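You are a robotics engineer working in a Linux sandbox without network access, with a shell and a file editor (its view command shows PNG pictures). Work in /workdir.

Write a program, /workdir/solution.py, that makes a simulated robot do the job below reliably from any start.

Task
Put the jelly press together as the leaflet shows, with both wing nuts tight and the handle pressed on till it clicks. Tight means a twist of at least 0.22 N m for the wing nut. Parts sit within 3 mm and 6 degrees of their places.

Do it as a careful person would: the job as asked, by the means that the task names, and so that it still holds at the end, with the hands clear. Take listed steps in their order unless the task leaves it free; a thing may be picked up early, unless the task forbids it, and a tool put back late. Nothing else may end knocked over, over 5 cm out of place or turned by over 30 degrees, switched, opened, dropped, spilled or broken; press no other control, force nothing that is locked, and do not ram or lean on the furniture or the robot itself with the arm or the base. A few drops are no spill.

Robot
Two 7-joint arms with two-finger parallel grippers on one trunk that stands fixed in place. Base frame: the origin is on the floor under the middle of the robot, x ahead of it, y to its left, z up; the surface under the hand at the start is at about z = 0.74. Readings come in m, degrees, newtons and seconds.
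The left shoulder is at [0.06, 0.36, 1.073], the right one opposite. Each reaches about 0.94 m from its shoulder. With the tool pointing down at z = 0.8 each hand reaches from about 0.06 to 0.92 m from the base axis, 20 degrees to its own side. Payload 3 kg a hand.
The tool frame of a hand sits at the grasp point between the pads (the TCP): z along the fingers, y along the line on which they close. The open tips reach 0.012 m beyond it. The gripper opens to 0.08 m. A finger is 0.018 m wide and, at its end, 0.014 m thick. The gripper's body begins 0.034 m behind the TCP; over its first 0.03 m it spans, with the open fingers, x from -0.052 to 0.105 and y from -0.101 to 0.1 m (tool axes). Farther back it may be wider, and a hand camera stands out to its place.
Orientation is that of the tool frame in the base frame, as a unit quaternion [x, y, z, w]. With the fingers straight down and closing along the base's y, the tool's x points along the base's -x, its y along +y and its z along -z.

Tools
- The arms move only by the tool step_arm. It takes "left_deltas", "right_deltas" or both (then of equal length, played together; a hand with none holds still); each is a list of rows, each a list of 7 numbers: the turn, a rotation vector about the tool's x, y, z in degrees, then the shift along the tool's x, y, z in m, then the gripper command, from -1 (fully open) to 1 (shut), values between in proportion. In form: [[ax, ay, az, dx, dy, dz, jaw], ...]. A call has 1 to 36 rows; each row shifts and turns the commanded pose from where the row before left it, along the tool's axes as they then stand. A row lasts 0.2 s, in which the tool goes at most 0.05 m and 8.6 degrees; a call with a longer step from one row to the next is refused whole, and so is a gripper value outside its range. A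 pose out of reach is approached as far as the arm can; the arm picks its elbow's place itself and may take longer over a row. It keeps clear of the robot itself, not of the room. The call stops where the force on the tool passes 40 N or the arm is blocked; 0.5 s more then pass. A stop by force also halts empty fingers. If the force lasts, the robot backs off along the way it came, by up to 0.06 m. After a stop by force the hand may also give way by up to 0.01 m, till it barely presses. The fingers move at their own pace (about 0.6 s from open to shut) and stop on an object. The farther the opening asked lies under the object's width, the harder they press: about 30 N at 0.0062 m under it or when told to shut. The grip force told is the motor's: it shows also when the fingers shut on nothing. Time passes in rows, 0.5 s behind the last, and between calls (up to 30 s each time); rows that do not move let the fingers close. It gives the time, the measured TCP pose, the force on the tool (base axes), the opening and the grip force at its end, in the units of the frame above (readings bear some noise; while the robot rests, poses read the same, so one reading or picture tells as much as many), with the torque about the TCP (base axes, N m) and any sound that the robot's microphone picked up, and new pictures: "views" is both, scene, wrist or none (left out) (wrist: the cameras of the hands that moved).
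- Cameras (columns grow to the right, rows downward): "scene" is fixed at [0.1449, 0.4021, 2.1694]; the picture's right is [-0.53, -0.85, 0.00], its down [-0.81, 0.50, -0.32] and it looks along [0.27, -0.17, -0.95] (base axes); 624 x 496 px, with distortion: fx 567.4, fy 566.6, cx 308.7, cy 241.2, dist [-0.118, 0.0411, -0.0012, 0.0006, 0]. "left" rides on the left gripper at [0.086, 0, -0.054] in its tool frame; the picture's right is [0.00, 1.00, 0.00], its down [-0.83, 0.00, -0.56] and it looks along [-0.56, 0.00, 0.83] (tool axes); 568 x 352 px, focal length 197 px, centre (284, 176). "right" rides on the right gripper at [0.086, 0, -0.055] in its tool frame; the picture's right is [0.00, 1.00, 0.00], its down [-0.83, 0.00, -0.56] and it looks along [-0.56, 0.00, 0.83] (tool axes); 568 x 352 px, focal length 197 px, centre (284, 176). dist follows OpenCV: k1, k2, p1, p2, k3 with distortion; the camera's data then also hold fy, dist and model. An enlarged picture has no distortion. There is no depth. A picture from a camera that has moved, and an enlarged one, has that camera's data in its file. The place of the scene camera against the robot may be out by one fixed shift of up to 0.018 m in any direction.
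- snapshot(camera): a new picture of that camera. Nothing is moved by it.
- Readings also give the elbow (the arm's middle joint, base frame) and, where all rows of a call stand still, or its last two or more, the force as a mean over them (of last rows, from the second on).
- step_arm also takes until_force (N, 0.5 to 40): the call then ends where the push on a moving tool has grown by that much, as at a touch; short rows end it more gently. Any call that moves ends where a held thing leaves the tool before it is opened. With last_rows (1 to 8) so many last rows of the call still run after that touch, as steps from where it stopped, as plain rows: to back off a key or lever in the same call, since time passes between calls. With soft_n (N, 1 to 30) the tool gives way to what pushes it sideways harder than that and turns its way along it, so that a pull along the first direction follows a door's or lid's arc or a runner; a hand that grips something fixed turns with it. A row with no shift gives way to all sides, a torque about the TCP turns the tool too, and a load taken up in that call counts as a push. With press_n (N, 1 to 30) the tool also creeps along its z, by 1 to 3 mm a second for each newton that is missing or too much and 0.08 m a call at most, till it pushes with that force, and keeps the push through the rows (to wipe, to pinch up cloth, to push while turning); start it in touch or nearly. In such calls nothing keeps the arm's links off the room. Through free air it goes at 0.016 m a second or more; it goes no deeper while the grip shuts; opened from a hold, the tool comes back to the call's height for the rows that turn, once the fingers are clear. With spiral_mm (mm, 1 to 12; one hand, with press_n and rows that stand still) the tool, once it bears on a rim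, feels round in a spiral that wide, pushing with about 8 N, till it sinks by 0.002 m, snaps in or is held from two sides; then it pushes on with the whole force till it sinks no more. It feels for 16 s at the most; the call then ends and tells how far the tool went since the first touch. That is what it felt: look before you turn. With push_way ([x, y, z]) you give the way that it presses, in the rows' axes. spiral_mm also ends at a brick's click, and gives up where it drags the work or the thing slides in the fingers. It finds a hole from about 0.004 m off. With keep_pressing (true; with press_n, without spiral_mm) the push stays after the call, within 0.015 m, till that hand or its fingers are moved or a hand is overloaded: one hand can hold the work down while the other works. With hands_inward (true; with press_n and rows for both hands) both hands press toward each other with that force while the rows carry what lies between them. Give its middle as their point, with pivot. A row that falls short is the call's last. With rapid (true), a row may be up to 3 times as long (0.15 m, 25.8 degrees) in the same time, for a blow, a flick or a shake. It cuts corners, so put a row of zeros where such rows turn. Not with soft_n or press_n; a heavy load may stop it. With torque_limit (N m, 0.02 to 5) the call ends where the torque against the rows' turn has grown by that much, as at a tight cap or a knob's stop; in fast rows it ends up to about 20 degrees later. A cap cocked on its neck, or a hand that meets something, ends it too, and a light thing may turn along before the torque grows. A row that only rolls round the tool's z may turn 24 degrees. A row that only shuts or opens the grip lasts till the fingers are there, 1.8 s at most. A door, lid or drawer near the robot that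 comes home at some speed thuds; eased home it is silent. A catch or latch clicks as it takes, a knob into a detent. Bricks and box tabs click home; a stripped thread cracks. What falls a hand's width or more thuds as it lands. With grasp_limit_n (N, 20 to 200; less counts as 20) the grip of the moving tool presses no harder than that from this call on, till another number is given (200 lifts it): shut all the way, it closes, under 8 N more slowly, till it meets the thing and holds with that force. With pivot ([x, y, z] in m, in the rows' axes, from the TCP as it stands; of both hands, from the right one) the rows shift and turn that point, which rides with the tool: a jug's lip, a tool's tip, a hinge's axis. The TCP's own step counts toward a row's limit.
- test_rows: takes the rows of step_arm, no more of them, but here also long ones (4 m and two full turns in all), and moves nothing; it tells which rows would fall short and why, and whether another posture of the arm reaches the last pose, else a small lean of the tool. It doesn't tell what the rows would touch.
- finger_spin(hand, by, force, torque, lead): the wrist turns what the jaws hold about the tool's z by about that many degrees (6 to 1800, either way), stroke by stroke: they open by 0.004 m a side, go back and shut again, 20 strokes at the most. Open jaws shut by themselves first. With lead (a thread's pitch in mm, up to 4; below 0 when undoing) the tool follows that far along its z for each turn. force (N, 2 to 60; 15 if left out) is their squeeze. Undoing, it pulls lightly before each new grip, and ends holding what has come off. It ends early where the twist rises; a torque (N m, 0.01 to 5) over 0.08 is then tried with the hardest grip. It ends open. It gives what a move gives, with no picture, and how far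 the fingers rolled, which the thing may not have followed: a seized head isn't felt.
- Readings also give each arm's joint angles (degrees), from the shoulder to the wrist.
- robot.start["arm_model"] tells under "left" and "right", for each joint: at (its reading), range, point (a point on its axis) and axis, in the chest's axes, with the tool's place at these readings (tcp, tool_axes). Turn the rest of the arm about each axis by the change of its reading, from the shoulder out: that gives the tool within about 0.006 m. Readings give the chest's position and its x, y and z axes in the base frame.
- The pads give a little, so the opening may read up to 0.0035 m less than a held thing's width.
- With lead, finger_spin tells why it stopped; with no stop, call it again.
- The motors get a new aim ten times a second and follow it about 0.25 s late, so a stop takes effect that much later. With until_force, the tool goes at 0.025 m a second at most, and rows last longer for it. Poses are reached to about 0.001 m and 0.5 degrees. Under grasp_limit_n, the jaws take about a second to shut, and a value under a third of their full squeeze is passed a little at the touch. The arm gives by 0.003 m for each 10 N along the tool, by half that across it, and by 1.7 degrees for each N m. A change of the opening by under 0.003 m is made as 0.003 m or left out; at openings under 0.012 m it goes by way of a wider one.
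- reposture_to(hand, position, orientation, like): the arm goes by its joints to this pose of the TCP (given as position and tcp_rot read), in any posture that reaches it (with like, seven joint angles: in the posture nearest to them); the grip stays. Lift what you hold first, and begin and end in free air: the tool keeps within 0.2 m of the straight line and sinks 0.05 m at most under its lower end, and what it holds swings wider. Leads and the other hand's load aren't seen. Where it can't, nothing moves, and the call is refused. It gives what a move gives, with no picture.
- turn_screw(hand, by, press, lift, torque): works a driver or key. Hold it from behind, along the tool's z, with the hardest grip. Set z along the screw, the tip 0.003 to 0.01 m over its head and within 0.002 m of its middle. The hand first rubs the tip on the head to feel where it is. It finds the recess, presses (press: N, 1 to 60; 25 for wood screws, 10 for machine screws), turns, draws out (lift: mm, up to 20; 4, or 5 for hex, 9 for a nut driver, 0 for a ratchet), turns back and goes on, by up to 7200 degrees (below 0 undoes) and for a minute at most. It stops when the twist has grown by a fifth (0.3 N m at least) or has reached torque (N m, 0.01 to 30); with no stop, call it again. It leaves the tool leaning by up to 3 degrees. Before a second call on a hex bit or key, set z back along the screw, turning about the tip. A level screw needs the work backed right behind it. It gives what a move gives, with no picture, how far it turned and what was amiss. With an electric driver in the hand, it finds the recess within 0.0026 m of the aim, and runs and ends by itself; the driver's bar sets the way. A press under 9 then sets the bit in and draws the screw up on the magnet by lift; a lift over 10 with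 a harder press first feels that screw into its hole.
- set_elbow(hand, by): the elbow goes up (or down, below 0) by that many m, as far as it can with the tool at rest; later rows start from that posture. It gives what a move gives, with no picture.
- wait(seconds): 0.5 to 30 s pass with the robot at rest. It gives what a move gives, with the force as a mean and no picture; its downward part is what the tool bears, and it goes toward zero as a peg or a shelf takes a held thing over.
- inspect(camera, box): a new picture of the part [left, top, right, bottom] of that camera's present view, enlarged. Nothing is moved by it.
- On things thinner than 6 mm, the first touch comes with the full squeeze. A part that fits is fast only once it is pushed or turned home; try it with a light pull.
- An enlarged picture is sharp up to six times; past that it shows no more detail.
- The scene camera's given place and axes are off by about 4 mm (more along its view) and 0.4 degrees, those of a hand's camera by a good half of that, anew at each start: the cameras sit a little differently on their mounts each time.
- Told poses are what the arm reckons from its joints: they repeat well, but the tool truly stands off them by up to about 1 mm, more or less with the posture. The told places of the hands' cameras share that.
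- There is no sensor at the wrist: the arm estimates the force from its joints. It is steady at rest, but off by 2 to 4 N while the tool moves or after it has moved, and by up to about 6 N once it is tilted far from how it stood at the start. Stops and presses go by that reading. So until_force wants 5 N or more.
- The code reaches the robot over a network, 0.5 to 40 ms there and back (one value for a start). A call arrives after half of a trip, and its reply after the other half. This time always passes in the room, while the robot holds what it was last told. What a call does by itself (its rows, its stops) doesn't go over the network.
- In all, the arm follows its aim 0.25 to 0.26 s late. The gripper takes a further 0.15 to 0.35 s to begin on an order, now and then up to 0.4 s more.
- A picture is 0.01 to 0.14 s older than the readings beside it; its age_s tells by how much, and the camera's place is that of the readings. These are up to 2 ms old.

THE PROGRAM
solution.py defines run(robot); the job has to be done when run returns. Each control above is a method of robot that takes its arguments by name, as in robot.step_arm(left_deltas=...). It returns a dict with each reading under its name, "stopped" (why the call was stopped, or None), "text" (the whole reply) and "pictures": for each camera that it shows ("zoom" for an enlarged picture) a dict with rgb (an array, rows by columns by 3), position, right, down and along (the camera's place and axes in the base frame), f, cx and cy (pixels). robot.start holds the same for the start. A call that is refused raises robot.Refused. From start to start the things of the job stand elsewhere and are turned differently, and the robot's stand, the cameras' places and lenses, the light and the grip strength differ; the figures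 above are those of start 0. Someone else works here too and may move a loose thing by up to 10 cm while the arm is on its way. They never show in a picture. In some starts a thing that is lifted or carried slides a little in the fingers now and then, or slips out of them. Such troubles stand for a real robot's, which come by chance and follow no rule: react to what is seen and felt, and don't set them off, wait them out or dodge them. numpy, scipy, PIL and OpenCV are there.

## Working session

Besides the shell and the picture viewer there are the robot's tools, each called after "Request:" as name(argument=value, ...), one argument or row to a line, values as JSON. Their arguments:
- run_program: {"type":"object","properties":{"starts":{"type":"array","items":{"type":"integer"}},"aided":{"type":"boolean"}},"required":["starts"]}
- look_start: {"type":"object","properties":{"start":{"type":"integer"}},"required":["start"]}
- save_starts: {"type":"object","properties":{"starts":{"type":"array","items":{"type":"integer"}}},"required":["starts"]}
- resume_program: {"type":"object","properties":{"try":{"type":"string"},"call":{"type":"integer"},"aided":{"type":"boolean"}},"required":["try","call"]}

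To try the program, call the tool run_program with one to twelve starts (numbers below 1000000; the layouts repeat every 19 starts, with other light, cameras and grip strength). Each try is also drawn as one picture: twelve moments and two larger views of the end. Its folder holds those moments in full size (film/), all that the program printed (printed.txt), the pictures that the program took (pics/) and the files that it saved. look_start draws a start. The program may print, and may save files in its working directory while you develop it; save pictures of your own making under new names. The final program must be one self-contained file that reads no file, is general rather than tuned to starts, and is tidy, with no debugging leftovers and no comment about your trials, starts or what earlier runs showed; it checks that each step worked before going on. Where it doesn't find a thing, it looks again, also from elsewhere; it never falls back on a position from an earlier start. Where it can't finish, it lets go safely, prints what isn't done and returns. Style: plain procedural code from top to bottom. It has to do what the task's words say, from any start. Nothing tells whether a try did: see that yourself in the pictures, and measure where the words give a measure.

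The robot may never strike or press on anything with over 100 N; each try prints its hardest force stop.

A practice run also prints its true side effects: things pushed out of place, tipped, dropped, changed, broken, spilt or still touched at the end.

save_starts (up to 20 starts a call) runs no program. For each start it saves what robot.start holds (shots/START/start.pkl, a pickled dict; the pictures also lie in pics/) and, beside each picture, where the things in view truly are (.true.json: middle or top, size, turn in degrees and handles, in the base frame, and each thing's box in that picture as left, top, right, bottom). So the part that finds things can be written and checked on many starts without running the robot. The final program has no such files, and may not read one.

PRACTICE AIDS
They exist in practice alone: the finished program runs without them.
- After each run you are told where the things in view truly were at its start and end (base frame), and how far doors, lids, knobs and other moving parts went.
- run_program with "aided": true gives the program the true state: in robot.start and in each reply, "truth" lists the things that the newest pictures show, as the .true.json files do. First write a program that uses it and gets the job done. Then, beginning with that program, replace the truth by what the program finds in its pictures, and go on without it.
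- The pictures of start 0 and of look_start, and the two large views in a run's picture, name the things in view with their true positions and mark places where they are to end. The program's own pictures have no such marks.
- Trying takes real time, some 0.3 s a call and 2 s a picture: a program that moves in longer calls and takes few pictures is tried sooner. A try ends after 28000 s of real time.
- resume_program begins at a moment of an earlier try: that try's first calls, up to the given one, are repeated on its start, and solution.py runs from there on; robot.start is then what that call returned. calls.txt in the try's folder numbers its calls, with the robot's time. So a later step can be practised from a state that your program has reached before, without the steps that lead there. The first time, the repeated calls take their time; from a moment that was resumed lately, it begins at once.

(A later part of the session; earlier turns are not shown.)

Request:
run_program(
  starts=[0,4,7,9,12,13,16,2,3,6,10,11],
  aided=true,
)

```text
start 0: the program ran to its end; ended at 1574 s after 877 calls; force stops 0; side effects: none; picture: runs/040_start0/film.png
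truly, at the start (base frame, m): press base middle [0.729, 0.16, 0.852], turned -89.0 degrees; juice cup middle [0.495, 0.428, 0.763], turned 120.0 degrees; juice pan middle [0.759, 0.42, 0.752], turned -174.0 degrees; oak stave middle [0.475, -0.057, 0.794], turned 2.0 degrees; oak stave middle [0.478, -0.119, 0.794], turned 2.0 degrees; oak stave middle [0.48, -0.181, 0.794], turned 2.0 degrees; oak stave middle [0.482, -0.243, 0.794], turned 2.0 degrees; oak stave middle [0.535, -0.055, 0.794], turned 2.0 degrees; oak stave middle [0.538, -0.117, 0.794], turned 2.0 degrees; oak stave middle [0.54, -0.179, 0.794], turned 2.0 degrees; oak stave middle [0.542, -0.241, 0.794], turned 2.0 degrees; basket hoop middle [0.72, -0.066, 0.748], turned -105.0 degrees; press ram middle [0.511, 0.549, 0.788], turned 83.0 degrees; cross beam middle [0.7, -0.316, 0.793], turned -41.0 degrees; wing nut middle [0.859, 0.561, 0.749], turned -10.0 degrees; wing nut middle [0.667, -0.177, 0.749], turned 37.0 degrees
truly, at the end (base frame, m): press base middle [0.729, 0.159, 0.852], turned -89.0 degrees; juice cup middle [0.647, 0.158, 0.774], turned 154.0 degrees; juice pan middle [0.752, 0.16, 0.816], turned -89.0 degrees; oak stave middle [0.732, 0.193, 0.856], turned 136.0 degrees; oak stave middle [0.812, 0.161, 0.856], turned 0.0 degrees; oak stave middle [0.766, 0.113, 0.856], turned 91.0 degrees; oak stave middle [0.765, 0.207, 0.856], turned 91.0 degrees; oak stave middle [0.733, 0.127, 0.856], turned 45.0 degrees; oak stave middle [0.719, 0.16, 0.856], turned 1.0 degrees; oak stave middle [0.799, 0.127, 0.856], turned 136.0 degrees; oak stave middle [0.798, 0.194, 0.856], turned 46.0 degrees; basket hoop middle [0.766, 0.16, 0.892], turned -134.0 degrees; press ram middle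 [0.766, 0.16, 0.868], turned 75.0 degrees; cross beam middle [0.765, 0.159, 0.962], turned 91.0 degrees; wing nut middle [0.766, 0.065, 0.972], turned -98.0 degrees; wing nut middle [0.764, 0.255, 0.972], turned -81.0 degrees
Looking again: the cup slipped out of the fingers.
Looking again: the pan slipped out of the fingers.
Looking again: the stave slipped out of the fingers.
Looking again: the stave slipped out of the fingers.
Looking again: the ram slipped out of the fingers.
Looking again: the nut slipped out of the fingers.
Looking again: the right hand didn't get through.
Looking again: the nut slipped out of the fingers.
Looking again: the nut slipped out of the fingers.
Looking again: the handle slipped out of the fingers.
Looking again: the handle slipped out of the fingers.
All done.

start 4: the program ran to its end; ended at 1807 s after 969 calls; force stops 0; side effects: none; picture: runs/040_start4/film.png
truly, at the start (base frame, m): press base middle [0.565, 0.08, 0.852], turned -88.0 degrees; juice cup middle [0.522, 0.301, 0.763], turned -55.0 degrees; juice pan middle [0.7, 0.348, 0.752], turned 156.0 degrees; oak stave middle [0.439, -0.137, 0.794], turned 6.0 degrees; oak stave middle [0.445, -0.198, 0.794], turned 6.0 degrees; oak stave middle [0.451, -0.26, 0.794], turned 6.0 degrees; oak stave middle [0.457, -0.322, 0.794], turned 6.0 degrees; oak stave middle [0.499, -0.131, 0.794], turned 6.0 degrees; oak stave middle [0.505, -0.193, 0.794], turned 6.0 degrees; oak stave middle [0.511, -0.254, 0.794], turned 6.0 degrees; oak stave middle [0.516, -0.316, 0.794], turned 6.0 degrees; basket hoop middle [0.634, -0.131, 0.748], turned -95.0 degrees; press ram middle [0.508, 0.579, 0.788], turned -77.0 degrees; cross beam middle [0.858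, -0.291, 0.757], turned 117.0 degrees; wing nut middle [0.507, 0.494, 0.749], turned -146.0 degrees; wing nut middle [0.628, -0.43, 0.749], turned 125.0 degrees
truly, at the end (base frame, m): press base middle [0.565, 0.08, 0.852], turned -88.0 degrees; juice cup middle [0.484, 0.077, 0.774], turned 101.0 degrees; juice pan middle [0.588, 0.081, 0.816], turned -88.0 degrees; oak stave middle [0.555, 0.08, 0.856], turned 2.0 degrees; oak stave middle [0.636, 0.05, 0.856], turned 138.0 degrees; oak stave middle [0.6, 0.129, 0.856], turned 93.0 degrees; oak stave middle [0.57, 0.047, 0.856], turned 47.0 degrees; oak stave middle [0.648, 0.084, 0.856], turned 2.0 degrees; oak stave middle [0.634, 0.116, 0.856], turned 47.0 degrees; oak stave middle [0.567, 0.114, 0.856], turned -42.0 degrees; oak stave middle [0.603, 0.035, 0.856], turned 92.0 degrees; basket hoop middle [0.601, 0.082, 0.892], turned -43.0 degrees; press ram middle [0.601, 0.082, 0.868], turned 151.0 degrees; cross beam middle [0.601, 0.082, 0.962], turned 92.0 degrees; wing nut middle [0.598, 0.176, 0.972], turned -109.0 degrees; wing nut middle [0.605, -0.014, 0.972], turned -131.0 degrees
Looking again: the cup slipped out of the fingers.
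Looking again: the stave slipped out of the fingers.
Looking again: the stave slipped out of the fingers.
Looking again: the ram slipped out of the fingers.
Looking again: the beam slipped out of the fingers.
Looking again: the nut slipped out of the fingers.
Looking again: the nut slipped out of the fingers.
Looking again: the handle slipped out of the fingers.
Looking again: the handle slipped out of the fingers.
All done.

start 7: the program ran to its end; ended at 2339 s after 1195 calls; force stops 0; side effects: press nut0 on the floor; picture: runs/040_start7/film.png
truly, at the start (base frame, m): press base middle [0.53, 0.136, 0.852], turned 86.0 degrees; juice cup middle [0.455, 0.327, 0.763], turned 155.0 degrees; juice pan middle [0.662, 0.428, 0.752], turned -67.0 degrees; oak stave middle [0.443, -0.057, 0.794], turned 0.0 degrees; oak stave middle [0.443, -0.119, 0.794], turned 0.0 degrees; oak stave middle [0.443, -0.181, 0.794], turned 0.0 degrees; oak stave middle [0.443, -0.243, 0.794], turned 0.0 degrees; oak stave middle [0.503, -0.057, 0.794], turned 0.0 degrees; oak stave middle [0.503, -0.119, 0.794], turned 0.0 degrees; oak stave middle [0.503, -0.181, 0.794], turned 0.0 degrees; oak stave middle [0.503, -0.243, 0.794], turned 0.0 degrees; basket hoop middle [0.62, -0.074, 0.748], turned -79.0 degrees; press ram middle [0.697, 0.601, 0.788], turned 89.0 degrees; cross beam middle [0.655, -0.186, 0.781], turned -1.0 degrees; wing nut middle [0.422, 0.466, 0.749], turned -113.0 degrees; wing nut middle [0.687, -0.342, 0.749], turned 178.0 degrees
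truly, at the end (base frame, m): press base middle [0.53, 0.136, 0.852], turned 86.0 degrees; juice cup middle [0.611, 0.131, 0.774], turned -42.0 degrees; juice pan middle [0.506, 0.138, 0.816], turned 86.0 degrees; oak stave middle [0.49, 0.092, 0.856], turned -94.0 degrees; oak stave middle [0.54, 0.135, 0.856], turned 176.0 degrees; oak stave middle [0.446, 0.142, 0.856], turned -4.0 degrees; oak stave middle [0.528, 0.169, 0.856], turned 41.0 degrees; oak stave middle [0.462, 0.174, 0.856], turned -49.0 degrees; oak stave middle [0.496, 0.185, 0.856], turned -94.0 degrees; oak stave middle [0.457, 0.108, 0.856], turned -139.0 degrees; oak stave middle [0.524, 0.103, 0.856], turned 131.0 degrees; basket hoop middle [0.493, 0.139, 0.892], turned -139.0 degrees; press ram middle [0.492, 0.139, 0.868], turned -34.0 degrees; cross beam middle [0.494, 0.138, 0.962], turned -94.0 degrees; wing nut middle [0.487, 0.044, 0.972], turned 69.0 degrees; press handle middle [0.494, 0.138, 1.004], turned -94.0 degrees
Looking again: the fingers don't get down to the pan.
Looking again: the stave slipped out of the fingers.
Looking again: the stave slipped out of the fingers.
Looking again: the stave slipped out of the fingers.
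Looking again: the stave slipped out of the fingers.
Looking again: the ram slipped out of the fingers.
Looking again: the nut slipped out of the fingers.
Looking again: the nut slipped out of the fingers.
Looking again: the nut isn't in sight.
Looking again: the nut isn't in sight.
Looking again: the nut isn't in sight.
Looking again: the nut isn't in sight.
Looking again: the handle slipped out of the fingers.
Looking again: the handle slipped out of the fingers.
Not done: nut

start 9: the program ran to its end; ended at 2462 s after 1229 calls; force stops 0; side effects: none; picture: runs/040_start9/film.png
truly, at the start (base frame, m): press base middle [0.593, 0.11, 0.852], turned -90.0 degrees; juice cup middle [0.544, 0.458, 0.763], turned -93.0 degrees; juice pan middle [0.641, 0.322, 0.752], turned -89.0 degrees; oak stave middle [0.471, -0.135, 0.794], turned -10.0 degrees; oak stave middle [0.461, -0.196, 0.794], turned -10.0 degrees; oak stave middle [0.45, -0.257, 0.794], turned -10.0 degrees; oak stave middle [0.44, -0.318, 0.794], turned -10.0 degrees; oak stave middle [0.53, -0.145, 0.794], turned -10.0 degrees; oak stave middle [0.52, -0.206, 0.794], turned -10.0 degrees; oak stave middle [0.509, -0.267, 0.794], turned -10.0 degrees; oak stave middle [0.499, -0.328, 0.794], turned -10.0 degrees; basket hoop middle [0.65, -0.121, 0.748], turned 165.0 degrees; press ram middle [0.48, 0.347, 0.788], turned 121.0 degrees; cross beam middle [0.738, -0.43, 0.786], turned -130.0 degrees; wing nut middle [0.627, 0.459, 0.749], turned 164.0 degrees; wing nut middle [0.67, -0.238, 0.749], turned -114.0 degrees
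truly, at the end (base frame, m): press base middle [0.594, 0.112, 0.852], turned -92.0 degrees; juice cup middle [0.512, 0.115, 0.774], turned -65.0 degrees; juice pan middle [0.617, 0.11, 0.816], turned -92.0 degrees; oak stave middle [0.632, 0.157, 0.856], turned -92.0 degrees; oak stave middle [0.596, 0.078, 0.856], turned 43.0 degrees; oak stave middle [0.598, 0.144, 0.856], turned 133.0 degrees; oak stave middle [0.583, 0.111, 0.856], turned 178.0 degrees; oak stave middle [0.662, 0.076, 0.856], turned -47.0 degrees; oak stave middle [0.629, 0.063, 0.856], turned 88.0 degrees; oak stave middle [0.677, 0.108, 0.856], turned -3.0 degrees; oak stave middle [0.665, 0.142, 0.856], turned -137.0 degrees; basket hoop middle [0.63, 0.111, 0.892], turned 178.0 degrees; press ram middle [0.632, 0.11, 0.868], turned 15.0 degrees; cross beam middle [0.631, 0.11, 0.962], turned -92.0 degrees; wing nut middle [0.627, 0.016, 0.972], turned 73.0 degrees; wing nut middle [0.633, 0.206, 0.972], turned 92.0 degrees
Looking again: the cup slipped out of the fingers.
Looking again: the pan slipped out of the fingers.
Looking again: the stave slipped out of the fingers.
Looking again: the stave slipped out of the fingers.
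Looking again: the stave isn't in the rack.
Looking again: the stave isn't in the rack.
Looking again: the stave slipped out of the fingers.
Looking again: the fingers don't get down to the stave.
Looking again: the hoop slipped out of the fingers.
Looking again: the ram slipped out of the fingers.
Looking again: the nut slipped out of the fingers.
Looking again: the handle slipped out of the fingers.
Looking again: the handle slipped out of the fingers.
Looking again: the fingers missed the handle.
All done.

start 12: the program ran to its end; ended at 2465 s after 1333 calls; force stops 0; side effects: press cup on the floor; picture: runs/040_start12/film.png
truly, at the start (base frame, m): press base middle [0.593, 0.152, 0.852], turned -175.0 degrees; juice cup middle [0.398, 0.105, 0.763], turned -114.0 degrees; juice pan middle [0.548, 0.408, 0.752], turned 84.0 degrees; oak stave middle [0.325, -0.065, 0.794], turned 6.0 degrees; oak stave middle [0.331, -0.127, 0.794], turned 6.0 degrees; oak stave middle [0.338, -0.188, 0.794], turned 6.0 degrees; oak stave middle [0.345, -0.25, 0.794], turned 6.0 degrees; oak stave middle [0.384, -0.059, 0.794], turned 6.0 degrees; oak stave middle [0.391, -0.12, 0.794], turned 6.0 degrees; oak stave middle [0.398, -0.182, 0.794], turned 6.0 degrees; oak stave middle [0.405, -0.244, 0.794], turned 6.0 degrees; basket hoop middle [0.528, -0.143, 0.748], turned -108.0 degrees; press ram middle [0.627, 0.598, 0.788], turned 56.0 degrees; cross beam middle [0.658, -0.361, 0.782], turned 145.0 degrees; wing nut middle [0.385, 0.251, 0.749], turned 169.0 degrees; wing nut middle [0.318, 0.157, 0.749], turned -55.0 degrees
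truly, at the end (base frame, m): press base middle [0.596, 0.152, 0.852], turned -176.0 degrees; juice pan middle [0.598, 0.13, 0.816], turned -176.0 degrees; oak stave middle [0.596, 0.162, 0.857], turned 94.0 degrees; oak stave middle [0.568, 0.081, 0.856], turned 49.0 degrees; oak stave middle [0.63, 0.152, 0.856], turned 49.0 degrees; oak stave middle [0.602, 0.07, 0.856], turned 94.0 degrees; oak stave middle [0.564, 0.147, 0.856], turned -41.0 degrees; oak stave middle [0.635, 0.086, 0.856], turned -41.0 degrees; oak stave middle [0.646, 0.12, 0.856], turned -176.0 degrees; oak stave middle [0.552, 0.113, 0.856], turned 4.0 degrees; basket hoop middle [0.599, 0.116, 0.892], turned 4.0 degrees; press ram middle [0.598, 0.115, 0.868], turned -50.0 degrees; cross beam middle [0.597, 0.116, 0.962], turned 4.0 degrees; wing nut middle [0.693, 0.122, 0.972], turned -89.0 degrees; wing nut middle [0.503, 0.11, 0.972], turned 77.0 degrees; press handle middle [0.597, 0.116, 1.004], turned -177.0 degrees
Looking again: the cup slipped out of the fingers.
Looking again: the cup isn't in sight.
Looking again: the cup isn't in sight.
Looking again: the cup isn't in sight.
Looking again: the cup isn't in sight.
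Looking again: the pan slipped out of the fingers.
Looking again: the stave slipped out of the fingers.
Looking again: the stave slipped out of the fingers.
Looking again: the stave slipped out of the fingers.
Looking again: the stave slipped out of the fingers.
Looking again: the hoop slipped out of the fingers.
Looking again: the ram slipped out of the fingers.
Looking again: the beam slipped out of the fingers.
Looking again: the nut slipped out of the fingers.
Looking again: the nut slipped out of the fingers.
Looking again: the handle slipped out of the fingers.
Looking again: the handle slipped out of the fingers.
Not done: cup

start 13: the program ran to its end; ended at 1600 s after 922 calls; force stops 0; side effects: none; picture: runs/040_start13/film.png
truly, at the start (base frame, m): press base middle [0.59, 0.085, 0.852], turned -92.0 degrees; juice cup middle [0.4, 0.401, 0.763], turned -88.0 degrees; juice pan middle [0.566, 0.335, 0.752], turned 166.0 degrees; oak stave middle [0.337, -0.002, 0.794], turned -5.0 degrees; oak stave middle [0.332, -0.064, 0.794], turned -5.0 degrees; oak stave middle [0.326, -0.126, 0.794], turned -5.0 degrees; oak stave middle [0.321, -0.188, 0.794], turned -5.0 degrees; oak stave middle [0.397, -0.008, 0.794], turned -5.0 degrees; oak stave middle [0.391, -0.069, 0.794], turned -5.0 degrees; oak stave middle [0.386, -0.131, 0.794], turned -5.0 degrees; oak stave middle [0.381, -0.193, 0.794], turned -5.0 degrees; basket hoop middle [0.523, -0.115, 0.748], turned -90.0 degrees; cross beam middle [0.433, -0.405, 0.781], turned -178.0 degrees; wing nut middle [0.584, 0.589, 0.749], turned -15.0 degrees; wing nut middle [0.466, -0.214, 0.749], turned -108.0 degrees; press handle middle [0.67, -0.192, 0.754], turned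 -145.0 degrees
truly, at the end (base frame, m): press base middle [0.59, 0.085, 0.852], turned -92.0 degrees; juice cup middle [0.51, 0.087, 0.774], turned -118.0 degrees; juice pan middle [0.612, 0.084, 0.816], turned -92.0 degrees; oak stave middle [0.627, 0.131, 0.856], turned -92.0 degrees; oak stave middle [0.66, 0.117, 0.856], turned 43.0 degrees; oak stave middle [0.594, 0.118, 0.856], turned 133.0 degrees; oak stave middle [0.673, 0.083, 0.856], turned 178.0 degrees; oak stave middle [0.624, 0.037, 0.856], turned 89.0 degrees; oak stave middle [0.658, 0.05, 0.856], turned 133.0 degrees; oak stave middle [0.579, 0.085, 0.856], turned 179.0 degrees; oak stave middle [0.592, 0.052, 0.856], turned 44.0 degrees; basket hoop middle [0.626, 0.084, 0.892], turned -137.0 degrees; press ram middle [0.627, 0.083, 0.868], turned 117.0 degrees; cross beam middle [0.627, 0.085, 0.962], turned -92.0 degrees; wing nut middle [0.63, 0.179, 0.972], turned -92.0 degrees; wing nut middle [0.624, -0.011, 0.972], turned 72.0 degrees
Looking again: the pan slipped out of the fingers.
Looking again: the stave slipped out of the fingers.
Looking again: the stave slipped out of the fingers.
Looking again: the left hand didn't get through.
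Looking again: the ram slipped out of the fingers.
Looking again: the nut slipped out of the fingers.
Looking again: the nut slipped out of the fingers.
Looking again: the handle slipped out of the fingers.
Looking again: the handle slipped out of the fingers.
All done.

start 16: the program ran to its end; ended at 2637 s after 1304 calls; force stops 1, the hardest at 40 N; side effects: press cup was dropped, not set down; press hoop was dropped, not set down; press beam was dropped, not set down; press ram was dropped, not set down; picture: runs/040_start16/film.png
truly, at the start (base frame, m): press base middle [0.508, 0.035, 0.852], turned -69.0 degrees; juice cup middle [0.513, 0.35, 0.763], turned 99.0 degrees; juice pan middle [0.659, 0.289, 0.752], turned -90.0 degrees; oak stave middle [0.398, -0.185, 0.794], turned -5.0 degrees; oak stave middle [0.393, -0.247, 0.794], turned -5.0 degrees; oak stave middle [0.387, -0.309, 0.794], turned -5.0 degrees; oak stave middle [0.382, -0.371, 0.794], turned -5.0 degrees; oak stave middle [0.458, -0.191, 0.794], turned -5.0 degrees; oak stave middle [0.453, -0.253, 0.794], turned -5.0 degrees; oak stave middle [0.447, -0.314, 0.794], turned -5.0 degrees; oak stave middle [0.441, -0.376, 0.794], turned -5.0 degrees; basket hoop middle [0.596, -0.253, 0.748], turned -87.0 degrees; press ram middle [0.407, 0.265, 0.788], turned 175.0 degrees; cross beam middle [0.631, -0.464, 0.793], turned -27.0 degrees; wing nut middle [0.82, 0.452, 0.749], turned -99.0 degrees; wing nut middle [0.708, -0.097, 0.749], turned -19.0 degrees
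truly, at the end (base frame, m): press base middle [0.508, 0.035, 0.852], turned -69.0 degrees; juice cup middle [0.432, 0.006, 0.774], turned -86.0 degrees; juice pan middle [0.528, 0.043, 0.816], turned -69.0 degrees; oak stave middle [0.585, 0.065, 0.856], turned 21.0 degrees; oak stave middle [0.584, 0.028, 0.856], turned -24.0 degrees; oak stave middle [0.557, 0.004, 0.856], turned 111.0 degrees; oak stave middle [0.522, 0.005, 0.856], turned 66.0 degrees; oak stave middle [0.497, 0.032, 0.856], turned -160.0 degrees; oak stave middle [0.56, 0.091, 0.856], turned 65.0 degrees; oak stave middle [0.498, 0.067, 0.856], turned -25.0 degrees; oak stave middle [0.525, 0.092, 0.856], turned -69.0 degrees; basket hoop middle [0.541, 0.048, 0.892], turned 110.0 degrees; press ram middle [0.541, 0.048, 0.868], turned -148.0 degrees; cross beam middle [0.542, 0.049, 0.962], turned 111.0 degrees; wing nut middle [0.509, 0.137, 0.972], turned -108.0 degrees; wing nut middle [0.813, 0.041, 0.752], turned -2.0 degrees
Looking again: the cup slipped out of the fingers.
Looking again: the stave slipped out of the fingers.
Looking again: the stave slipped out of the fingers.
Looking again: the stave slipped out of the fingers.
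Looking again: the stave slipped out of the fingers.
Looking again: the hoop slipped out of the fingers.
Looking again: the ram slipped out of the fingers.
Looking again: the beam slipped out of the fingers.
Looking again: the nut slipped out of the fingers.
Looking again: the nut slipped out of the fingers.
Looking again: the fingers missed the nut.
Looking again: no hand can bring the nut to its place.
Looking again: no hand can bring the nut to its place.
Looking again: no hand can bring the nut to its place.
Looking again: no hand can bring the nut to its place.
Looking again: no hand can bring the nut to its place.
Looking again: no hand can bring the nut to its place.
Looking again: no hand can bring the nut to its place.
Looking again: no hand can bring the nut to its place.
Looking again: no hand can bring the nut to its place.
Looking again: no hand can bring the nut to its place.
Looking again: no hand can bring the nut to its place.
Looking again: the handle slipped out of the fingers.
Looking again: the handle slipped out of the fingers.
Not done: nut

start 2: the program ran to its end; ended at 3663 s after 1836 calls; force stops 0; side effects: press ram on the floor; picture: runs/040_start2/film.png
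truly, at the start (base frame, m): press base middle [0.604, 0.183, 0.852], turned 1.0 degrees; juice cup middle [0.422, 0.246, 0.763], turned -16.0 degrees; juice pan middle [0.542, 0.465, 0.752], turned -13.0 degrees; oak stave middle [0.37, -0.036, 0.794], turned 11.0 degrees; oak stave middle [0.382, -0.097, 0.794], turned 11.0 degrees; oak stave middle [0.394, -0.157, 0.794], turned 11.0 degrees; oak stave middle [0.405, -0.218, 0.794], turned 11.0 degrees; oak stave middle [0.429, -0.024, 0.794], turned 11.0 degrees; oak stave middle [0.441, -0.085, 0.794], turned 11.0 degrees; oak stave middle [0.452, -0.146, 0.794], turned 11.0 degrees; oak stave middle [0.464, -0.207, 0.794], turned 11.0 degrees; basket hoop middle [0.574, -0.111, 0.748], turned -98.0 degrees; press ram middle [0.384, 0.449, 0.788], turned -7.0 degrees; cross beam middle [0.73, -0.219, 0.781], turned 96.0 degrees; wing nut middle [0.712, 0.407, 0.749], turned -29.0 degrees; wing nut middle [0.344, -0.317, 0.749], turned 120.0 degrees
truly, at the end (base frame, m): press base middle [0.604, 0.183, 0.852], turned 1.0 degrees; juice cup middle [0.605, 0.102, 0.774], turned -179.0 degrees; juice pan middle [0.603, 0.205, 0.816], turned 0.0 degrees; oak stave middle [0.637, 0.185, 0.856], turned 136.0 degrees; oak stave middle [0.57, 0.252, 0.856], turned -44.0 degrees; oak stave middle [0.531, 0.437, 0.754], turned 0.0 degrees; oak stave middle [0.383, -0.161, 0.772], turned 19.0 degrees; oak stave middle [0.57, 0.185, 0.856], turned 45.0 degrees; oak stave middle [0.636, 0.252, 0.856], turned 45.0 degrees; oak stave middle [0.65, 0.219, 0.856], turned 0.0 degrees; oak stave middle [0.556, 0.218, 0.856], turned -179.0 degrees; basket hoop middle [0.603, 0.218, 0.892], turned -45.0 degrees; press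 ram middle [0.399, 0.506, 0.048], turned -42.0 degrees; cross beam middle [0.603, 0.219, 0.962], turned 1.0 degrees; wing nut middle [0.698, 0.22, 0.972], turned 92.0 degrees; wing nut middle [0.509, 0.218, 0.972], turned -90.0 degrees
Looking again: the cup slipped out of the fingers.
Looking again: the stave slipped out of the fingers.
Looking again: the stave slipped out of the fingers.
Looking again: the stave slipped out of the fingers.
Looking again: the ram slipped out of the fingers.
Looking again: the ram isn't in sight.
Looking again: the ram isn't in sight.
Looking again: the ram isn't in sight.
Looking again: the ram isn't in sight.
Looking again: the nut slipped out of the fingers.
Looking again: the nut slipped out of the fingers.
Looking again: the handle slipped out of the fingers.
Looking again: the handle slipped out of the fingers.
Not done: stave, stave, ram

start 3: the program ran to its end; ended at 2095 s after 1016 calls; force stops 0; side effects: none; picture: runs/040_start3/film.png
truly, at the start (base frame, m): press base middle [0.614, 0.0, 0.852], turned -92.0 degrees; juice cup middle [0.51, 0.267, 0.763], turned -128.0 degrees; juice pan middle [0.671, 0.234, 0.752], turned -90.0 degrees; oak stave middle [0.426, -0.218, 0.794], turned -1.0 degrees; oak stave middle [0.425, -0.28, 0.794], turned -1.0 degrees; oak stave middle [0.424, -0.342, 0.794], turned -1.0 degrees; oak stave middle [0.423, -0.404, 0.794], turned -1.0 degrees; oak stave middle [0.486, -0.219, 0.794], turned -1.0 degrees; oak stave middle [0.485, -0.281, 0.794], turned -1.0 degrees; oak stave middle [0.484, -0.343, 0.794], turned -1.0 degrees; oak stave middle [0.483, -0.405, 0.794], turned -1.0 degrees; basket hoop middle [0.64, -0.206, 0.748], turned -93.0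 degrees; press ram middle [0.657, 0.432, 0.788], turned 97.0 degrees; cross beam middle [0.633, -0.488, 0.781], turned 9.0 degrees; wing nut middle [0.606, 0.504, 0.749], turned -1.0 degrees; wing nut middle [0.795, -0.061, 0.749], turned -95.0 degrees
truly, at the end (base frame, m): press base middle [0.614, 0.001, 0.852], turned -92.0 degrees; juice cup middle [0.532, 0.004, 0.774], turned -101.0 degrees; juice pan middle [0.636, -0.001, 0.816], turned -93.0 degrees; oak stave middle [0.618, 0.033, 0.856], turned -48.0 degrees; oak stave middle [0.681, -0.036, 0.856], turned 133.0 degrees; oak stave middle [0.697, -0.003, 0.856], turned 178.0 degrees; oak stave middle [0.603, 0.001, 0.856], turned -3.0 degrees; oak stave middle [0.615, -0.033, 0.856], turned 42.0 degrees; oak stave middle [0.684, 0.03, 0.856], turned -138.0 degrees; oak stave middle [0.652, 0.046, 0.856], turned -92.0 degrees; oak stave middle [0.648, -0.048, 0.856], turned 87.0 degrees; basket hoop middle [0.65, -0.002, 0.892], turned -47.0 degrees; press ram middle [0.65, -0.001, 0.868], turned -22.0 degrees; cross beam middle [0.651, -0.001, 0.962], turned 88.0 degrees; wing nut middle [0.654, 0.094, 0.972], turned 64.0 degrees; wing nut middle [0.772, -0.048, 0.749], turned 142.0 degrees
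Looking again: the cup slipped out of the fingers.
Looking again: the pan slipped out of the fingers.
Looking again: the stave slipped out of the fingers.
Looking again: the stave slipped out of the fingers.
Looking again: the stave slipped out of the fingers.
Looking again: the ram slipped out of the fingers.
Looking again: the nut isn't where it was.
Looking again: the nut slipped out of the fingers.
Looking again: the nut slipped out of the fingers.
Looking again: no hand can bring the nut to its place.
Looking again: no hand can bring the nut to its place.
Looking again: no hand can bring the nut to its place.
Looking again: no hand can bring the nut to its place.
Looking again: no hand can bring the nut to its place.
Looking again: no hand can bring the nut to its place.
Looking again: no hand can bring the nut to its place.
Looking again: no hand can bring the nut to its place.
Looking again: no hand can bring the nut to its place.
Looking again: no hand can bring the nut to its place.
Looking again: no hand can bring the nut to its place.
Looking again: the handle slipped out of the fingers.
Looking again: the handle slipped out of the fingers.
Not done: nut

start 6: the program ran to its end; ended at 4198 s after 1937 calls; force stops 0; side effects: press stave2 on the floor; picture: runs/040_start6/film.png
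truly, at the start (base frame, m): press base middle [0.571, 0.089, 0.852], turned -95.0 degrees; juice cup middle [0.409, 0.3, 0.763], turned 64.0 degrees; juice pan middle [0.58, 0.343, 0.752], turned -107.0 degrees; oak stave middle [0.385, -0.12, 0.794], turned 1.0 degrees; oak stave middle [0.386, -0.182, 0.794], turned 1.0 degrees; oak stave middle [0.386, -0.244, 0.794], turned 1.0 degrees; oak stave middle [0.387, -0.306, 0.794], turned 1.0 degrees; oak stave middle [0.445, -0.119, 0.794], turned 1.0 degrees; oak stave middle [0.446, -0.181, 0.794], turned 1.0 degrees; oak stave middle [0.446, -0.243, 0.794], turned 1.0 degrees; oak stave middle [0.447, -0.305, 0.794], turned 1.0 degrees; basket hoop middle [0.562, -0.12, 0.748], turned -81.0 degrees; press ram middle [0.555, 0.526, 0.788], turned -163.0 degrees; cross beam middle [0.845, -0.169, 0.786], turned -3.0 degrees; wing nut middle [0.726, 0.413, 0.749], turned 10.0 degrees; wing nut middle [0.599, -0.274, 0.749], turned -51.0 degrees
truly, at the end (base frame, m): press base middle [0.571, 0.089, 0.852], turned -95.0 degrees; juice cup middle [0.49, 0.096, 0.774], turned 91.0 degrees; juice pan middle [0.594, 0.088, 0.816], turned -94.0 degrees; oak stave middle [0.643, 0.117, 0.856], turned 41.0 degrees; oak stave middle [0.611, 0.134, 0.856], turned 86.0 degrees; oak stave middle [0.577, 0.123, 0.856], turned 130.0 degrees; oak stave middle [0.571, 0.056, 0.856], turned 41.0 degrees; oak stave middle [0.638, 0.051, 0.856], turned 131.0 degrees; oak stave middle [0.654, 0.083, 0.856], turned 175.0 degrees; oak stave middle [0.604, 0.04, 0.856], turned 86.0 degrees; basket hoop middle [0.607, 0.087, 0.892], turned -140.0 degrees; press ram middle [0.607, 0.087, 0.868], turned -146.0 degrees; cross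 beam middle [0.607, 0.085, 0.961], turned 85.0 degrees; wing nut middle [0.616, 0.18, 0.972], turned -92.0 degrees; wing nut middle [0.599, -0.009, 0.972], turned -122.0 degrees; press handle middle [0.773, -0.017, 0.754], turned 11.0 degrees
Looking again: the cup slipped out of the fingers.
Looking again: the pan slipped out of the fingers.
Looking again: the stave slipped out of the fingers.
Looking again: the stave slipped out of the fingers.
Looking again: the stave slipped out of the fingers.
Looking again: the stave doesn't go in.
Looking again: the left arm has no free way.
Looking again: no hand can bring the stave to its place.
Looking again: the stave isn't as it was.
Looking again: the stave isn't as it was.
Looking again: the stave isn't as it was.
Looking again: the stave isn't as it was.
Looking again: the fingers missed the stave.
Looking again: the stave isn't between the fingers.
Looking again: the stave isn't in sight.
Looking again: the ram slipped out of the fingers.
Looking again: the beam slipped out of the fingers.
Looking again: the nut slipped out of the fingers.
Looking again: the nut slipped out of the fingers.
Looking again: the handle slipped out of the fingers.
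Looking again: the handle slipped out of the fingers.
Looking again: the fingers missed the handle.
Looking again: no hand can bring the handle to its place.
Looking again: no hand can bring the handle to its place.
Looking again: no hand can bring the handle to its place.
Looking again: no hand can bring the handle to its place.
Looking again: no hand can bring the handle to its place.
Looking again: no hand can bring the handle to its place.
Looking again: no hand can bring the handle to its place.
Looking again: no hand can bring the handle to its place.
Looking again: the right arm has no free way.
Not done: stave, handle

start 10: the program ran to its end; ended at 4303 s after 1934 calls; force stops 0; side effects: press stave3 on the floor; picture: runs/040_start10/film.png
truly, at the start (base frame, m): press base middle [0.541, 0.05, 0.852], turned -80.0 degrees; juice cup middle [0.377, 0.344, 0.763], turned 8.0 degrees; juice pan middle [0.55, 0.326, 0.752], turned -173.0 degrees; oak stave middle [0.37, -0.142, 0.794], turned -1.0 degrees; oak stave middle [0.369, -0.204, 0.794], turned -1.0 degrees; oak stave middle [0.368, -0.266, 0.794], turned -1.0 degrees; oak stave middle [0.368, -0.328, 0.794], turned -1.0 degrees; oak stave middle [0.43, -0.143, 0.794], turned -1.0 degrees; oak stave middle [0.429, -0.205, 0.794], turned -1.0 degrees; oak stave middle [0.428, -0.267, 0.794], turned -1.0 degrees; oak stave middle [0.428, -0.329, 0.794], turned -1.0 degrees; basket hoop middle [0.537, -0.189, 0.748], turned -114.0 degrees; press ram middle [0.627, 0.515, 0.788], turned 42.0 degrees; cross beam middle [0.53, -0.501, 0.757], turned -161.0 degrees; wing nut middle [0.378, 0.26, 0.749], turned -99.0 degrees; wing nut middle [0.526, -0.301, 0.749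], turned -56.0 degrees
truly, at the end (base frame, m): press base middle [0.541, 0.052, 0.852], turned -81.0 degrees; juice cup middle [0.46, 0.039, 0.774], turned -132.0 degrees; juice pan middle [0.564, 0.056, 0.816], turned -81.0 degrees; oak stave middle [0.539, 0.086, 0.856], turned 144.0 degrees; oak stave middle [0.615, 0.031, 0.857], turned 144.0 degrees; oak stave middle [0.585, 0.012, 0.856], turned 99.0 degrees; oak stave middle [0.549, 0.02, 0.856], turned 54.0 degrees; oak stave middle [0.605, 0.096, 0.856], turned 54.0 degrees; oak stave middle [0.57, 0.104, 0.856], turned -81.0 degrees; oak stave middle [0.624, 0.066, 0.856], turned 9.0 degrees; basket hoop middle [0.578, 0.058, 0.892], turned -81.0 degrees; press ram middle [0.577, 0.059, 0.868], turned -71.0 degrees; cross beam middle [0.577, 0.059, 0.962], turned 99.0 degrees; wing nut middle [0.562, 0.152, 0.972], turned -109.0 degrees; wing nut middle [0.592, -0.036, 0.972], turned -111.0 degrees; press handle middle [0.577, 0.059, 1.004], turned 99.0 degrees
Looking again: the pan isn't between the fingers.
Looking again: the stave slipped out of the fingers.
Looking again: the stave slipped out of the fingers.
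Looking again: the fingers don't get down to the stave.
Looking again: the stave isn't in the rack.
Looking again: the stave slipped out of the fingers.
Looking again: the left hand didn't get through.
Looking again: no hand can bring the stave to its place.
Looking again: the stave isn't as it was.
Looking again: the stave isn't between the fingers.
Looking again: the stave slipped out of the fingers.
Looking again: no hand can bring the stave to its place.
Looking again: the stave isn't between the fingers.
Looking again: no hand can bring the stave to its place.
Looking again: the stave isn't between the fingers.
Looking again: no hand can bring the stave to its place.
Looking again: no hand can bring the stave to its place.
Looking again: the stave isn't as it was.
Looking again: the fingers missed the stave.
Looking again: the ram slipped out of the fingers.
Looking again: the beam slipped out of the fingers.
Looking again: the beam slipped out of the fingers.
Looking again: the nut slipped out of the fingers.
Looking again: the nut slipped out of the fingers.
Looking again: the nut doesn't come along.
Looking again: the handle slipped out of the fingers.
Looking again: the handle slipped out of the fingers.
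Not done: stave

start 11: the program ran to its end; ended at 3853 s after 1798 calls; force stops 0; side effects: none; picture: runs/040_start11/film.png
truly, at the start (base frame, m): press base middle [0.572, 0.166, 0.852], turned -179.0 degrees; juice cup middle [0.595, 0.48, 0.763], turned 80.0 degrees; juice pan middle [0.771, 0.415, 0.752], turned 86.0 degrees; oak stave middle [0.515, -0.001, 0.794], turned 4.0 degrees; oak stave middle [0.519, -0.063, 0.794], turned 4.0 degrees; oak stave middle [0.523, -0.125, 0.794], turned 4.0 degrees; oak stave middle [0.527, -0.187, 0.794], turned 4.0 degrees; oak stave middle [0.575, 0.003, 0.794], turned 4.0 degrees; oak stave middle [0.579, -0.059, 0.794], turned 4.0 degrees; oak stave middle [0.583, -0.121, 0.794], turned 4.0 degrees; oak stave middle [0.587, -0.183, 0.794], turned 4.0 degrees; basket hoop middle [0.711, -0.092, 0.748], turned -169.0 degrees; press ram middle [0.502, 0.381, 0.788], turned 98.0 degrees; cross beam middle [0.623, -0.201, 0.757], turned 17.0 degrees; wing nut middle [0.459, 0.483, 0.749], turned -27.0 degrees; wing nut middle [0.65, -0.389, 0.749], turned -8.0 degrees
truly, at the end (base frame, m): press base middle [0.572, 0.166, 0.852], turned -179.0 degrees; juice cup middle [0.57, 0.248, 0.774], turned -50.0 degrees; juice pan middle [0.572, 0.142, 0.816], turned -179.0 degrees; oak stave middle [0.538, 0.161, 0.856], turned 136.0 degrees; oak stave middle [0.54, 0.095, 0.856], turned -133.0 degrees; oak stave middle [0.605, 0.163, 0.856], turned 46.0 degrees; oak stave middle [0.525, 0.127, 0.856], turned 2.0 degrees; oak stave middle [0.573, 0.081, 0.856], turned -89.0 degrees; oak stave middle [0.571, 0.175, 0.856], turned 91.0 degrees; oak stave middle [0.606, 0.096,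 0.856], turned -44.0 degrees; oak stave middle [0.619, 0.13, 0.856], turned -178.0 degrees; basket hoop middle [0.572, 0.129, 0.892], turned -179.0 degrees; press ram middle [0.573, 0.127, 0.868], turned 115.0 degrees; cross beam middle [0.572, 0.129, 0.962], turned -179.0 degrees; wing nut middle [0.477, 0.128, 0.972], turned -103.0 degrees; wing nut middle [0.667, 0.131, 0.972], turned 90.0 degrees
Looking again: the cup slipped out of the fingers.
Looking again: the pan slipped out of the fingers.
Looking again: the stave slipped out of the fingers.
Looking again: the stave slipped out of the fingers.
Looking again: the stave isn't where it was.
Looking again: the stave isn't where it was.
Looking again: the stave isn't where it was.
Looking again: the stave isn't where it was.
Looking again: the stave isn't where it was.
Looking again: the stave isn't in the rack.
Looking again: the stave isn't in the rack.
Looking again: the fingers don't get down to the stave.
Looking again: the rack isn't where it was.
Looking again: the stave isn't in the rack.
Looking again: the stave slipped out of the fingers.
Looking again: the stave isn't in the rack.
Looking again: the stave isn't between the fingers.
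Looking again: the stave slipped out of the fingers.
Looking again: the hoop slipped out of the fingers.
Looking again: the ram slipped out of the fingers.
Looking again: the nut slipped out of the fingers.
Looking again: the nut slipped out of the fingers.
Looking again: the handle slipped out of the fingers.
Looking again: the handle doesn't come along.
Looking again: the handle slipped out of the fingers.
Looking again: no hand can bring the handle to its place.
Looking again: no hand can bring the handle to its place.
Looking again: no hand can bring the handle to its place.
Looking again: no hand can bring the handle to its place.
Looking again: no hand can bring the handle to its place.
Looking again: no hand can bring the handle to its place.
Looking again: no hand can bring the handle to its place.
Looking again: no hand can bring the handle to its place.
Looking again: no hand can bring the handle to its place.
Not done: handle
```

```bash
cd /workdir; ls; wc -l parts/*.py; cat build.py; ls runs | tail -30
```

```text
build.py
dev
parts
pics
runs
shots
solution.py
start0
tmp
  145 parts/a_head.py
  112 parts/b_shapes.py
   65 parts/c_arm.py
  137 parts/d_see.py
  178 parts/e_find.py
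   88 parts/e_findfallen.py
  142 parts/f_kinds.py
  101 parts/g_room.py
  118 parts/h_move.py
  214 parts/i_look.py
  186 parts/j_plan.py
  320 parts/k_work.py
  128 parts/l_steps.py
 1934 total
import glob,sys,re
src=''.join(open(f).read() for f in sorted(glob.glob('/workdir/parts/[a-z]_*.py')))
if len(sys.argv)>1 and sys.argv[1]=='final':
    src=''.join(l for l in src.splitlines(True) if '#DEV' not in l)
else:
    src+=open('/workdir/dev/devpart.py').read()
    for extra in sys.argv[1:]: src+=open(extra).read()
open('/workdir/solution.py','w').write(src); compile(src,'solution.py','exec'); print(len(src.splitlines()),'lines')
038_start4
038_start5
038_start6
038_start7
038_start8
038_start9
039_start1
039_start10
039_start11
039_start14
039_start15
039_start17
039_start18
039_start2
039_start3
039_start5
039_start6
039_start8
040_start0
040_start10
040_start11
040_start12
040_start13
040_start16
040_start2
040_start3
040_start4
040_start6
040_start7
040_start9
```

```bash
cd /workdir; grep -E "DROP|TRUTH|hunt|SETBACK|PLAN|FAILED|between|look_at|gripped" runs/040_start2/log.txt | cut -c1-170 | tail -70
```

```text
1469 look_at beam 1.23 0.83 (0.2 0.4 -0.3 0.1 -0.1 0.0)
1472   between 0.82 (0.3 -0.6 -0.1 -0.1 0.0 -0.0)
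1473 gripped beam 9.00 8.90 (-0.2 -0.7 -0.3 -0.0 0.1 -0.1)
1485 PLAN nut 15.06 right 41.60 2.00 False [0.3491 -0.3150 0.7569 h-149 t140]
1490 look_at nut 1.79 0.96 (0.4 -0.8 -0.9 -2.7 0.0 -5.9)
1494   between 0.79 (0.0 -0.9 0.0 0.4 -0.8 0.8)
1495 gripped nut 41.60 41.60 (1.5 -0.2 -1.3 0.4 0.1 -0.1)
1497 DROP nut early [0.3464 -0.3152 0.8054 h-154 t142]
1502 TRUTH {'name': 'wing nut', 'centre': [0.712, 0.407, 0.749], 'yaw': -29.0, 'tilt': 90, 'foot_top_z': [0.74, 0.758]}
1502 TRUTH {'name': 'wing nut', 'centre': [0.35, -0.318, 0.749], 'yaw': 103.0, 'tilt': 90, 'foot_top_z': [0.734, 0.763]}
1502 SETBACK the nut slipped out of the fingers
1526 hunt nut 16.29 0.94 [0.3400 -0.3207 0.7488 h104 t90] 1522 1524 1526
1526 PLAN nut 13.93 left 41.60 1.39 False [0.3546 -0.3172 0.7566 h14 t155]
1533 look_at nut 1.75 0.91 (1.7 -0.8 -1.0 -1.1 -0.4 -16.0)
1533 PLAN nut 15.95 left 41.60 2.39 False [0.3532 -0.3159 0.7570 h13 t156]
1538 look_at nut 1.76 0.92 (0.1 -0.0 -0.1 -0.1 0.1 -0.2)
1541   between 0.83 (-0.0 0.4 0.2 0.7 0.2 -0.3)
1542 gripped nut 41.60 40.50 (0.2 0.0 -0.5 0.2 0.1 -0.1)
1553 PLAN nut 0.92 left 41.60 0.00 True [0.5820 -0.0600 0.7580 h-150 t180]
1559 look_at nut 1.72 0.90 (-3.0 2.5 -0.5 -0.5 0.1 2.3)
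1562   between 0.89 (0.1 -0.6 -0.2 0.1 -0.0 -0.1)
1563 gripped nut 41.60 41.30 (0.2 -0.4 0.3 -0.1 0.0 -0.0)
1587 PLAN nut 25.17 left 41.60 1.39 False [0.7091 0.4007 0.7569 h-119 t154]
1592 look_at nut 1.71 0.92 (-0.8 -1.1 -2.3 0.2 0.2 0.2)
1595   between 0.87 (-0.4 0.0 -0.5 -0.3 0.3 0.2)
1596 gripped nut 41.60 41.30 (-0.3 0.4 -0.3 0.1 -0.1 0.3)
1598 DROP nut early [0.7085 0.4031 0.9330 h-119 t155]
1602 TRUTH {'name': 'wing nut', 'centre': [0.699, 0.412, 0.749], 'yaw': -48.0, 'tilt': 90, 'foot_top_z': [0.734, 0.763]}
1602 TRUTH {'name': 'wing nut', 'centre': [0.509, 0.218, 0.972], 'yaw': -90.0, 'tilt': 0, 'foot_top_z': [0.961, 0.983]}
1602 SETBACK the nut slipped out of the fingers
1627 hunt nut 16.61 0.88 [0.6887 0.4046 0.7487 h134 t90] 1623 1625 1627
1627 PLAN nut 13.59 left 41.60 1.39 False [0.6995 0.4150 0.7566 h44 t155]
1631 look_at nut 1.70 0.85 (-1.0 -1.2 1.4 -0.8 -2.5 -15.3)
1631 PLAN nut 15.62 left 41.60 2.39 False [0.7020 0.4150 0.7570 h42 t156]
1636 look_at nut 1.71 0.86 (0.3 -0.4 -0.2 -0.1 0.3 -0.4)
1639   between 0.83 (0.2 0.0 -0.6 0.3 0.4 -0.5)
1640 gripped nut 41.60 40.50 (0.0 0.1 -0.5 0.2 0.0 0.2)
1651 PLAN nut 1.03 left 41.60 0.00 True [0.5820 -0.0600 0.7580 h-150 t180]
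1657 look_at nut 1.72 0.90 (-1.3 2.7 -0.8 -0.5 0.2 1.1)
1660   between 0.89 (0.1 -0.4 0.2 0.1 -0.2 0.1)
1661 gripped nut 41.60 41.30 (0.5 -0.1 0.2 -0.0 0.2 -0.0)
1681 PLAN handle 1.88 left 28.00 0.14 True [0.7518 -0.0200 0.7619 h45 t165]
1685 look_at handle 1.79 0.93 (2.8 -2.2 -1.1 -0.0 -0.0 -0.2)
1688   between 0.95 (0.6 -0.4 -0.0 -0.0 -0.1 0.0)
1689 gripped handle 28.00 27.00 (0.5 -0.0 -0.4 0.1 0.2 0.1)
1691 DROP handle early [0.7551 -0.0167 1.0382 h45 t165]
1695 TRUTH {'name': 'press handle', 'centre': [0.802, -0.244, 0.754], 'yaw': -51.0, 'tilt': 90, 'foot_top_z': [0.733, 0.775]}
1695 SETBACK the handle slipped out of the fingers
1716 hunt handle 20.19 0.98 [0.7917 -0.2534 0.7534 h129 t90] 1712 1714 1716
1716 PLAN handle 36.57 right 28.00 5.04 False [0.8027 -0.2447 0.7540 h129 t180]
1720 look_at handle 1.83 0.96 (-1.5 -0.9 0.7 -0.0 0.3 0.0)
1723   between 0.92 (-0.5 0.0 0.1 0.1 0.0 0.5)
1724 gripped handle 28.00 27.80 (0.3 0.1 -0.5 0.2 -0.1 0.2)
1734 PLAN handle 19.56 left 12.80 4.00 False [0.7124 -0.0715 0.7668 h159 t152]
1742 look_at handle 1.85 0.99 (3.7 -0.6 0.1 0.1 -0.7 0.0)
1745   between 0.98 (0.8 0.5 -0.2 0.3 -0.1 0.3)
1746 gripped handle 12.80 11.90 (0.6 -0.6 0.4 -0.1 0.0 -0.1)
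1757 PLAN handle 0.44 left 28.00 0.00 True [0.6960 0.4980 0.7600 h-174 t180]
1762 look_at handle 1.85 0.96 (-0.3 -4.6 -1.2 -0.0 0.0 25.2)
1762 PLAN handle 0.47 left 28.00 0.00 True [0.6979 0.4939 0.7600 h-149 t180]
1767 look_at handle 1.82 0.94 (-0.1 -0.0 -0.2 -0.0 0.0 -0.0)
1770   between 0.91 (0.4 -0.2 0.3 0.0 0.2 -0.0)
1771 gripped handle 28.00 27.30 (-1.0 0.3 0.1 0.1 0.0 0.1)
1773 DROP handle early [0.6989 0.4954 0.8638 h-149 t180]
1777 SETBACK the handle slipped out of the fingers
1802 hunt handle 20.64 0.92 [0.7294 0.5116 0.7394 h37 t0] 1798 1800 1802
1802 PLAN handle 0.86 left 28.00 0.00 True [0.7294 0.5116 0.7600 h61 t180]
1806 look_at handle 1.85 0.97 (1.6 -0.4 -0.5 -0.0 -0.0 0.0)
1809   between 0.93 (0.2 0.2 0.2 0.2 0.3 0.1)
1810 gripped handle 28.00 27.30 (0.0 -0.0 -0.8 -0.3 -0.1 -0.2)
```

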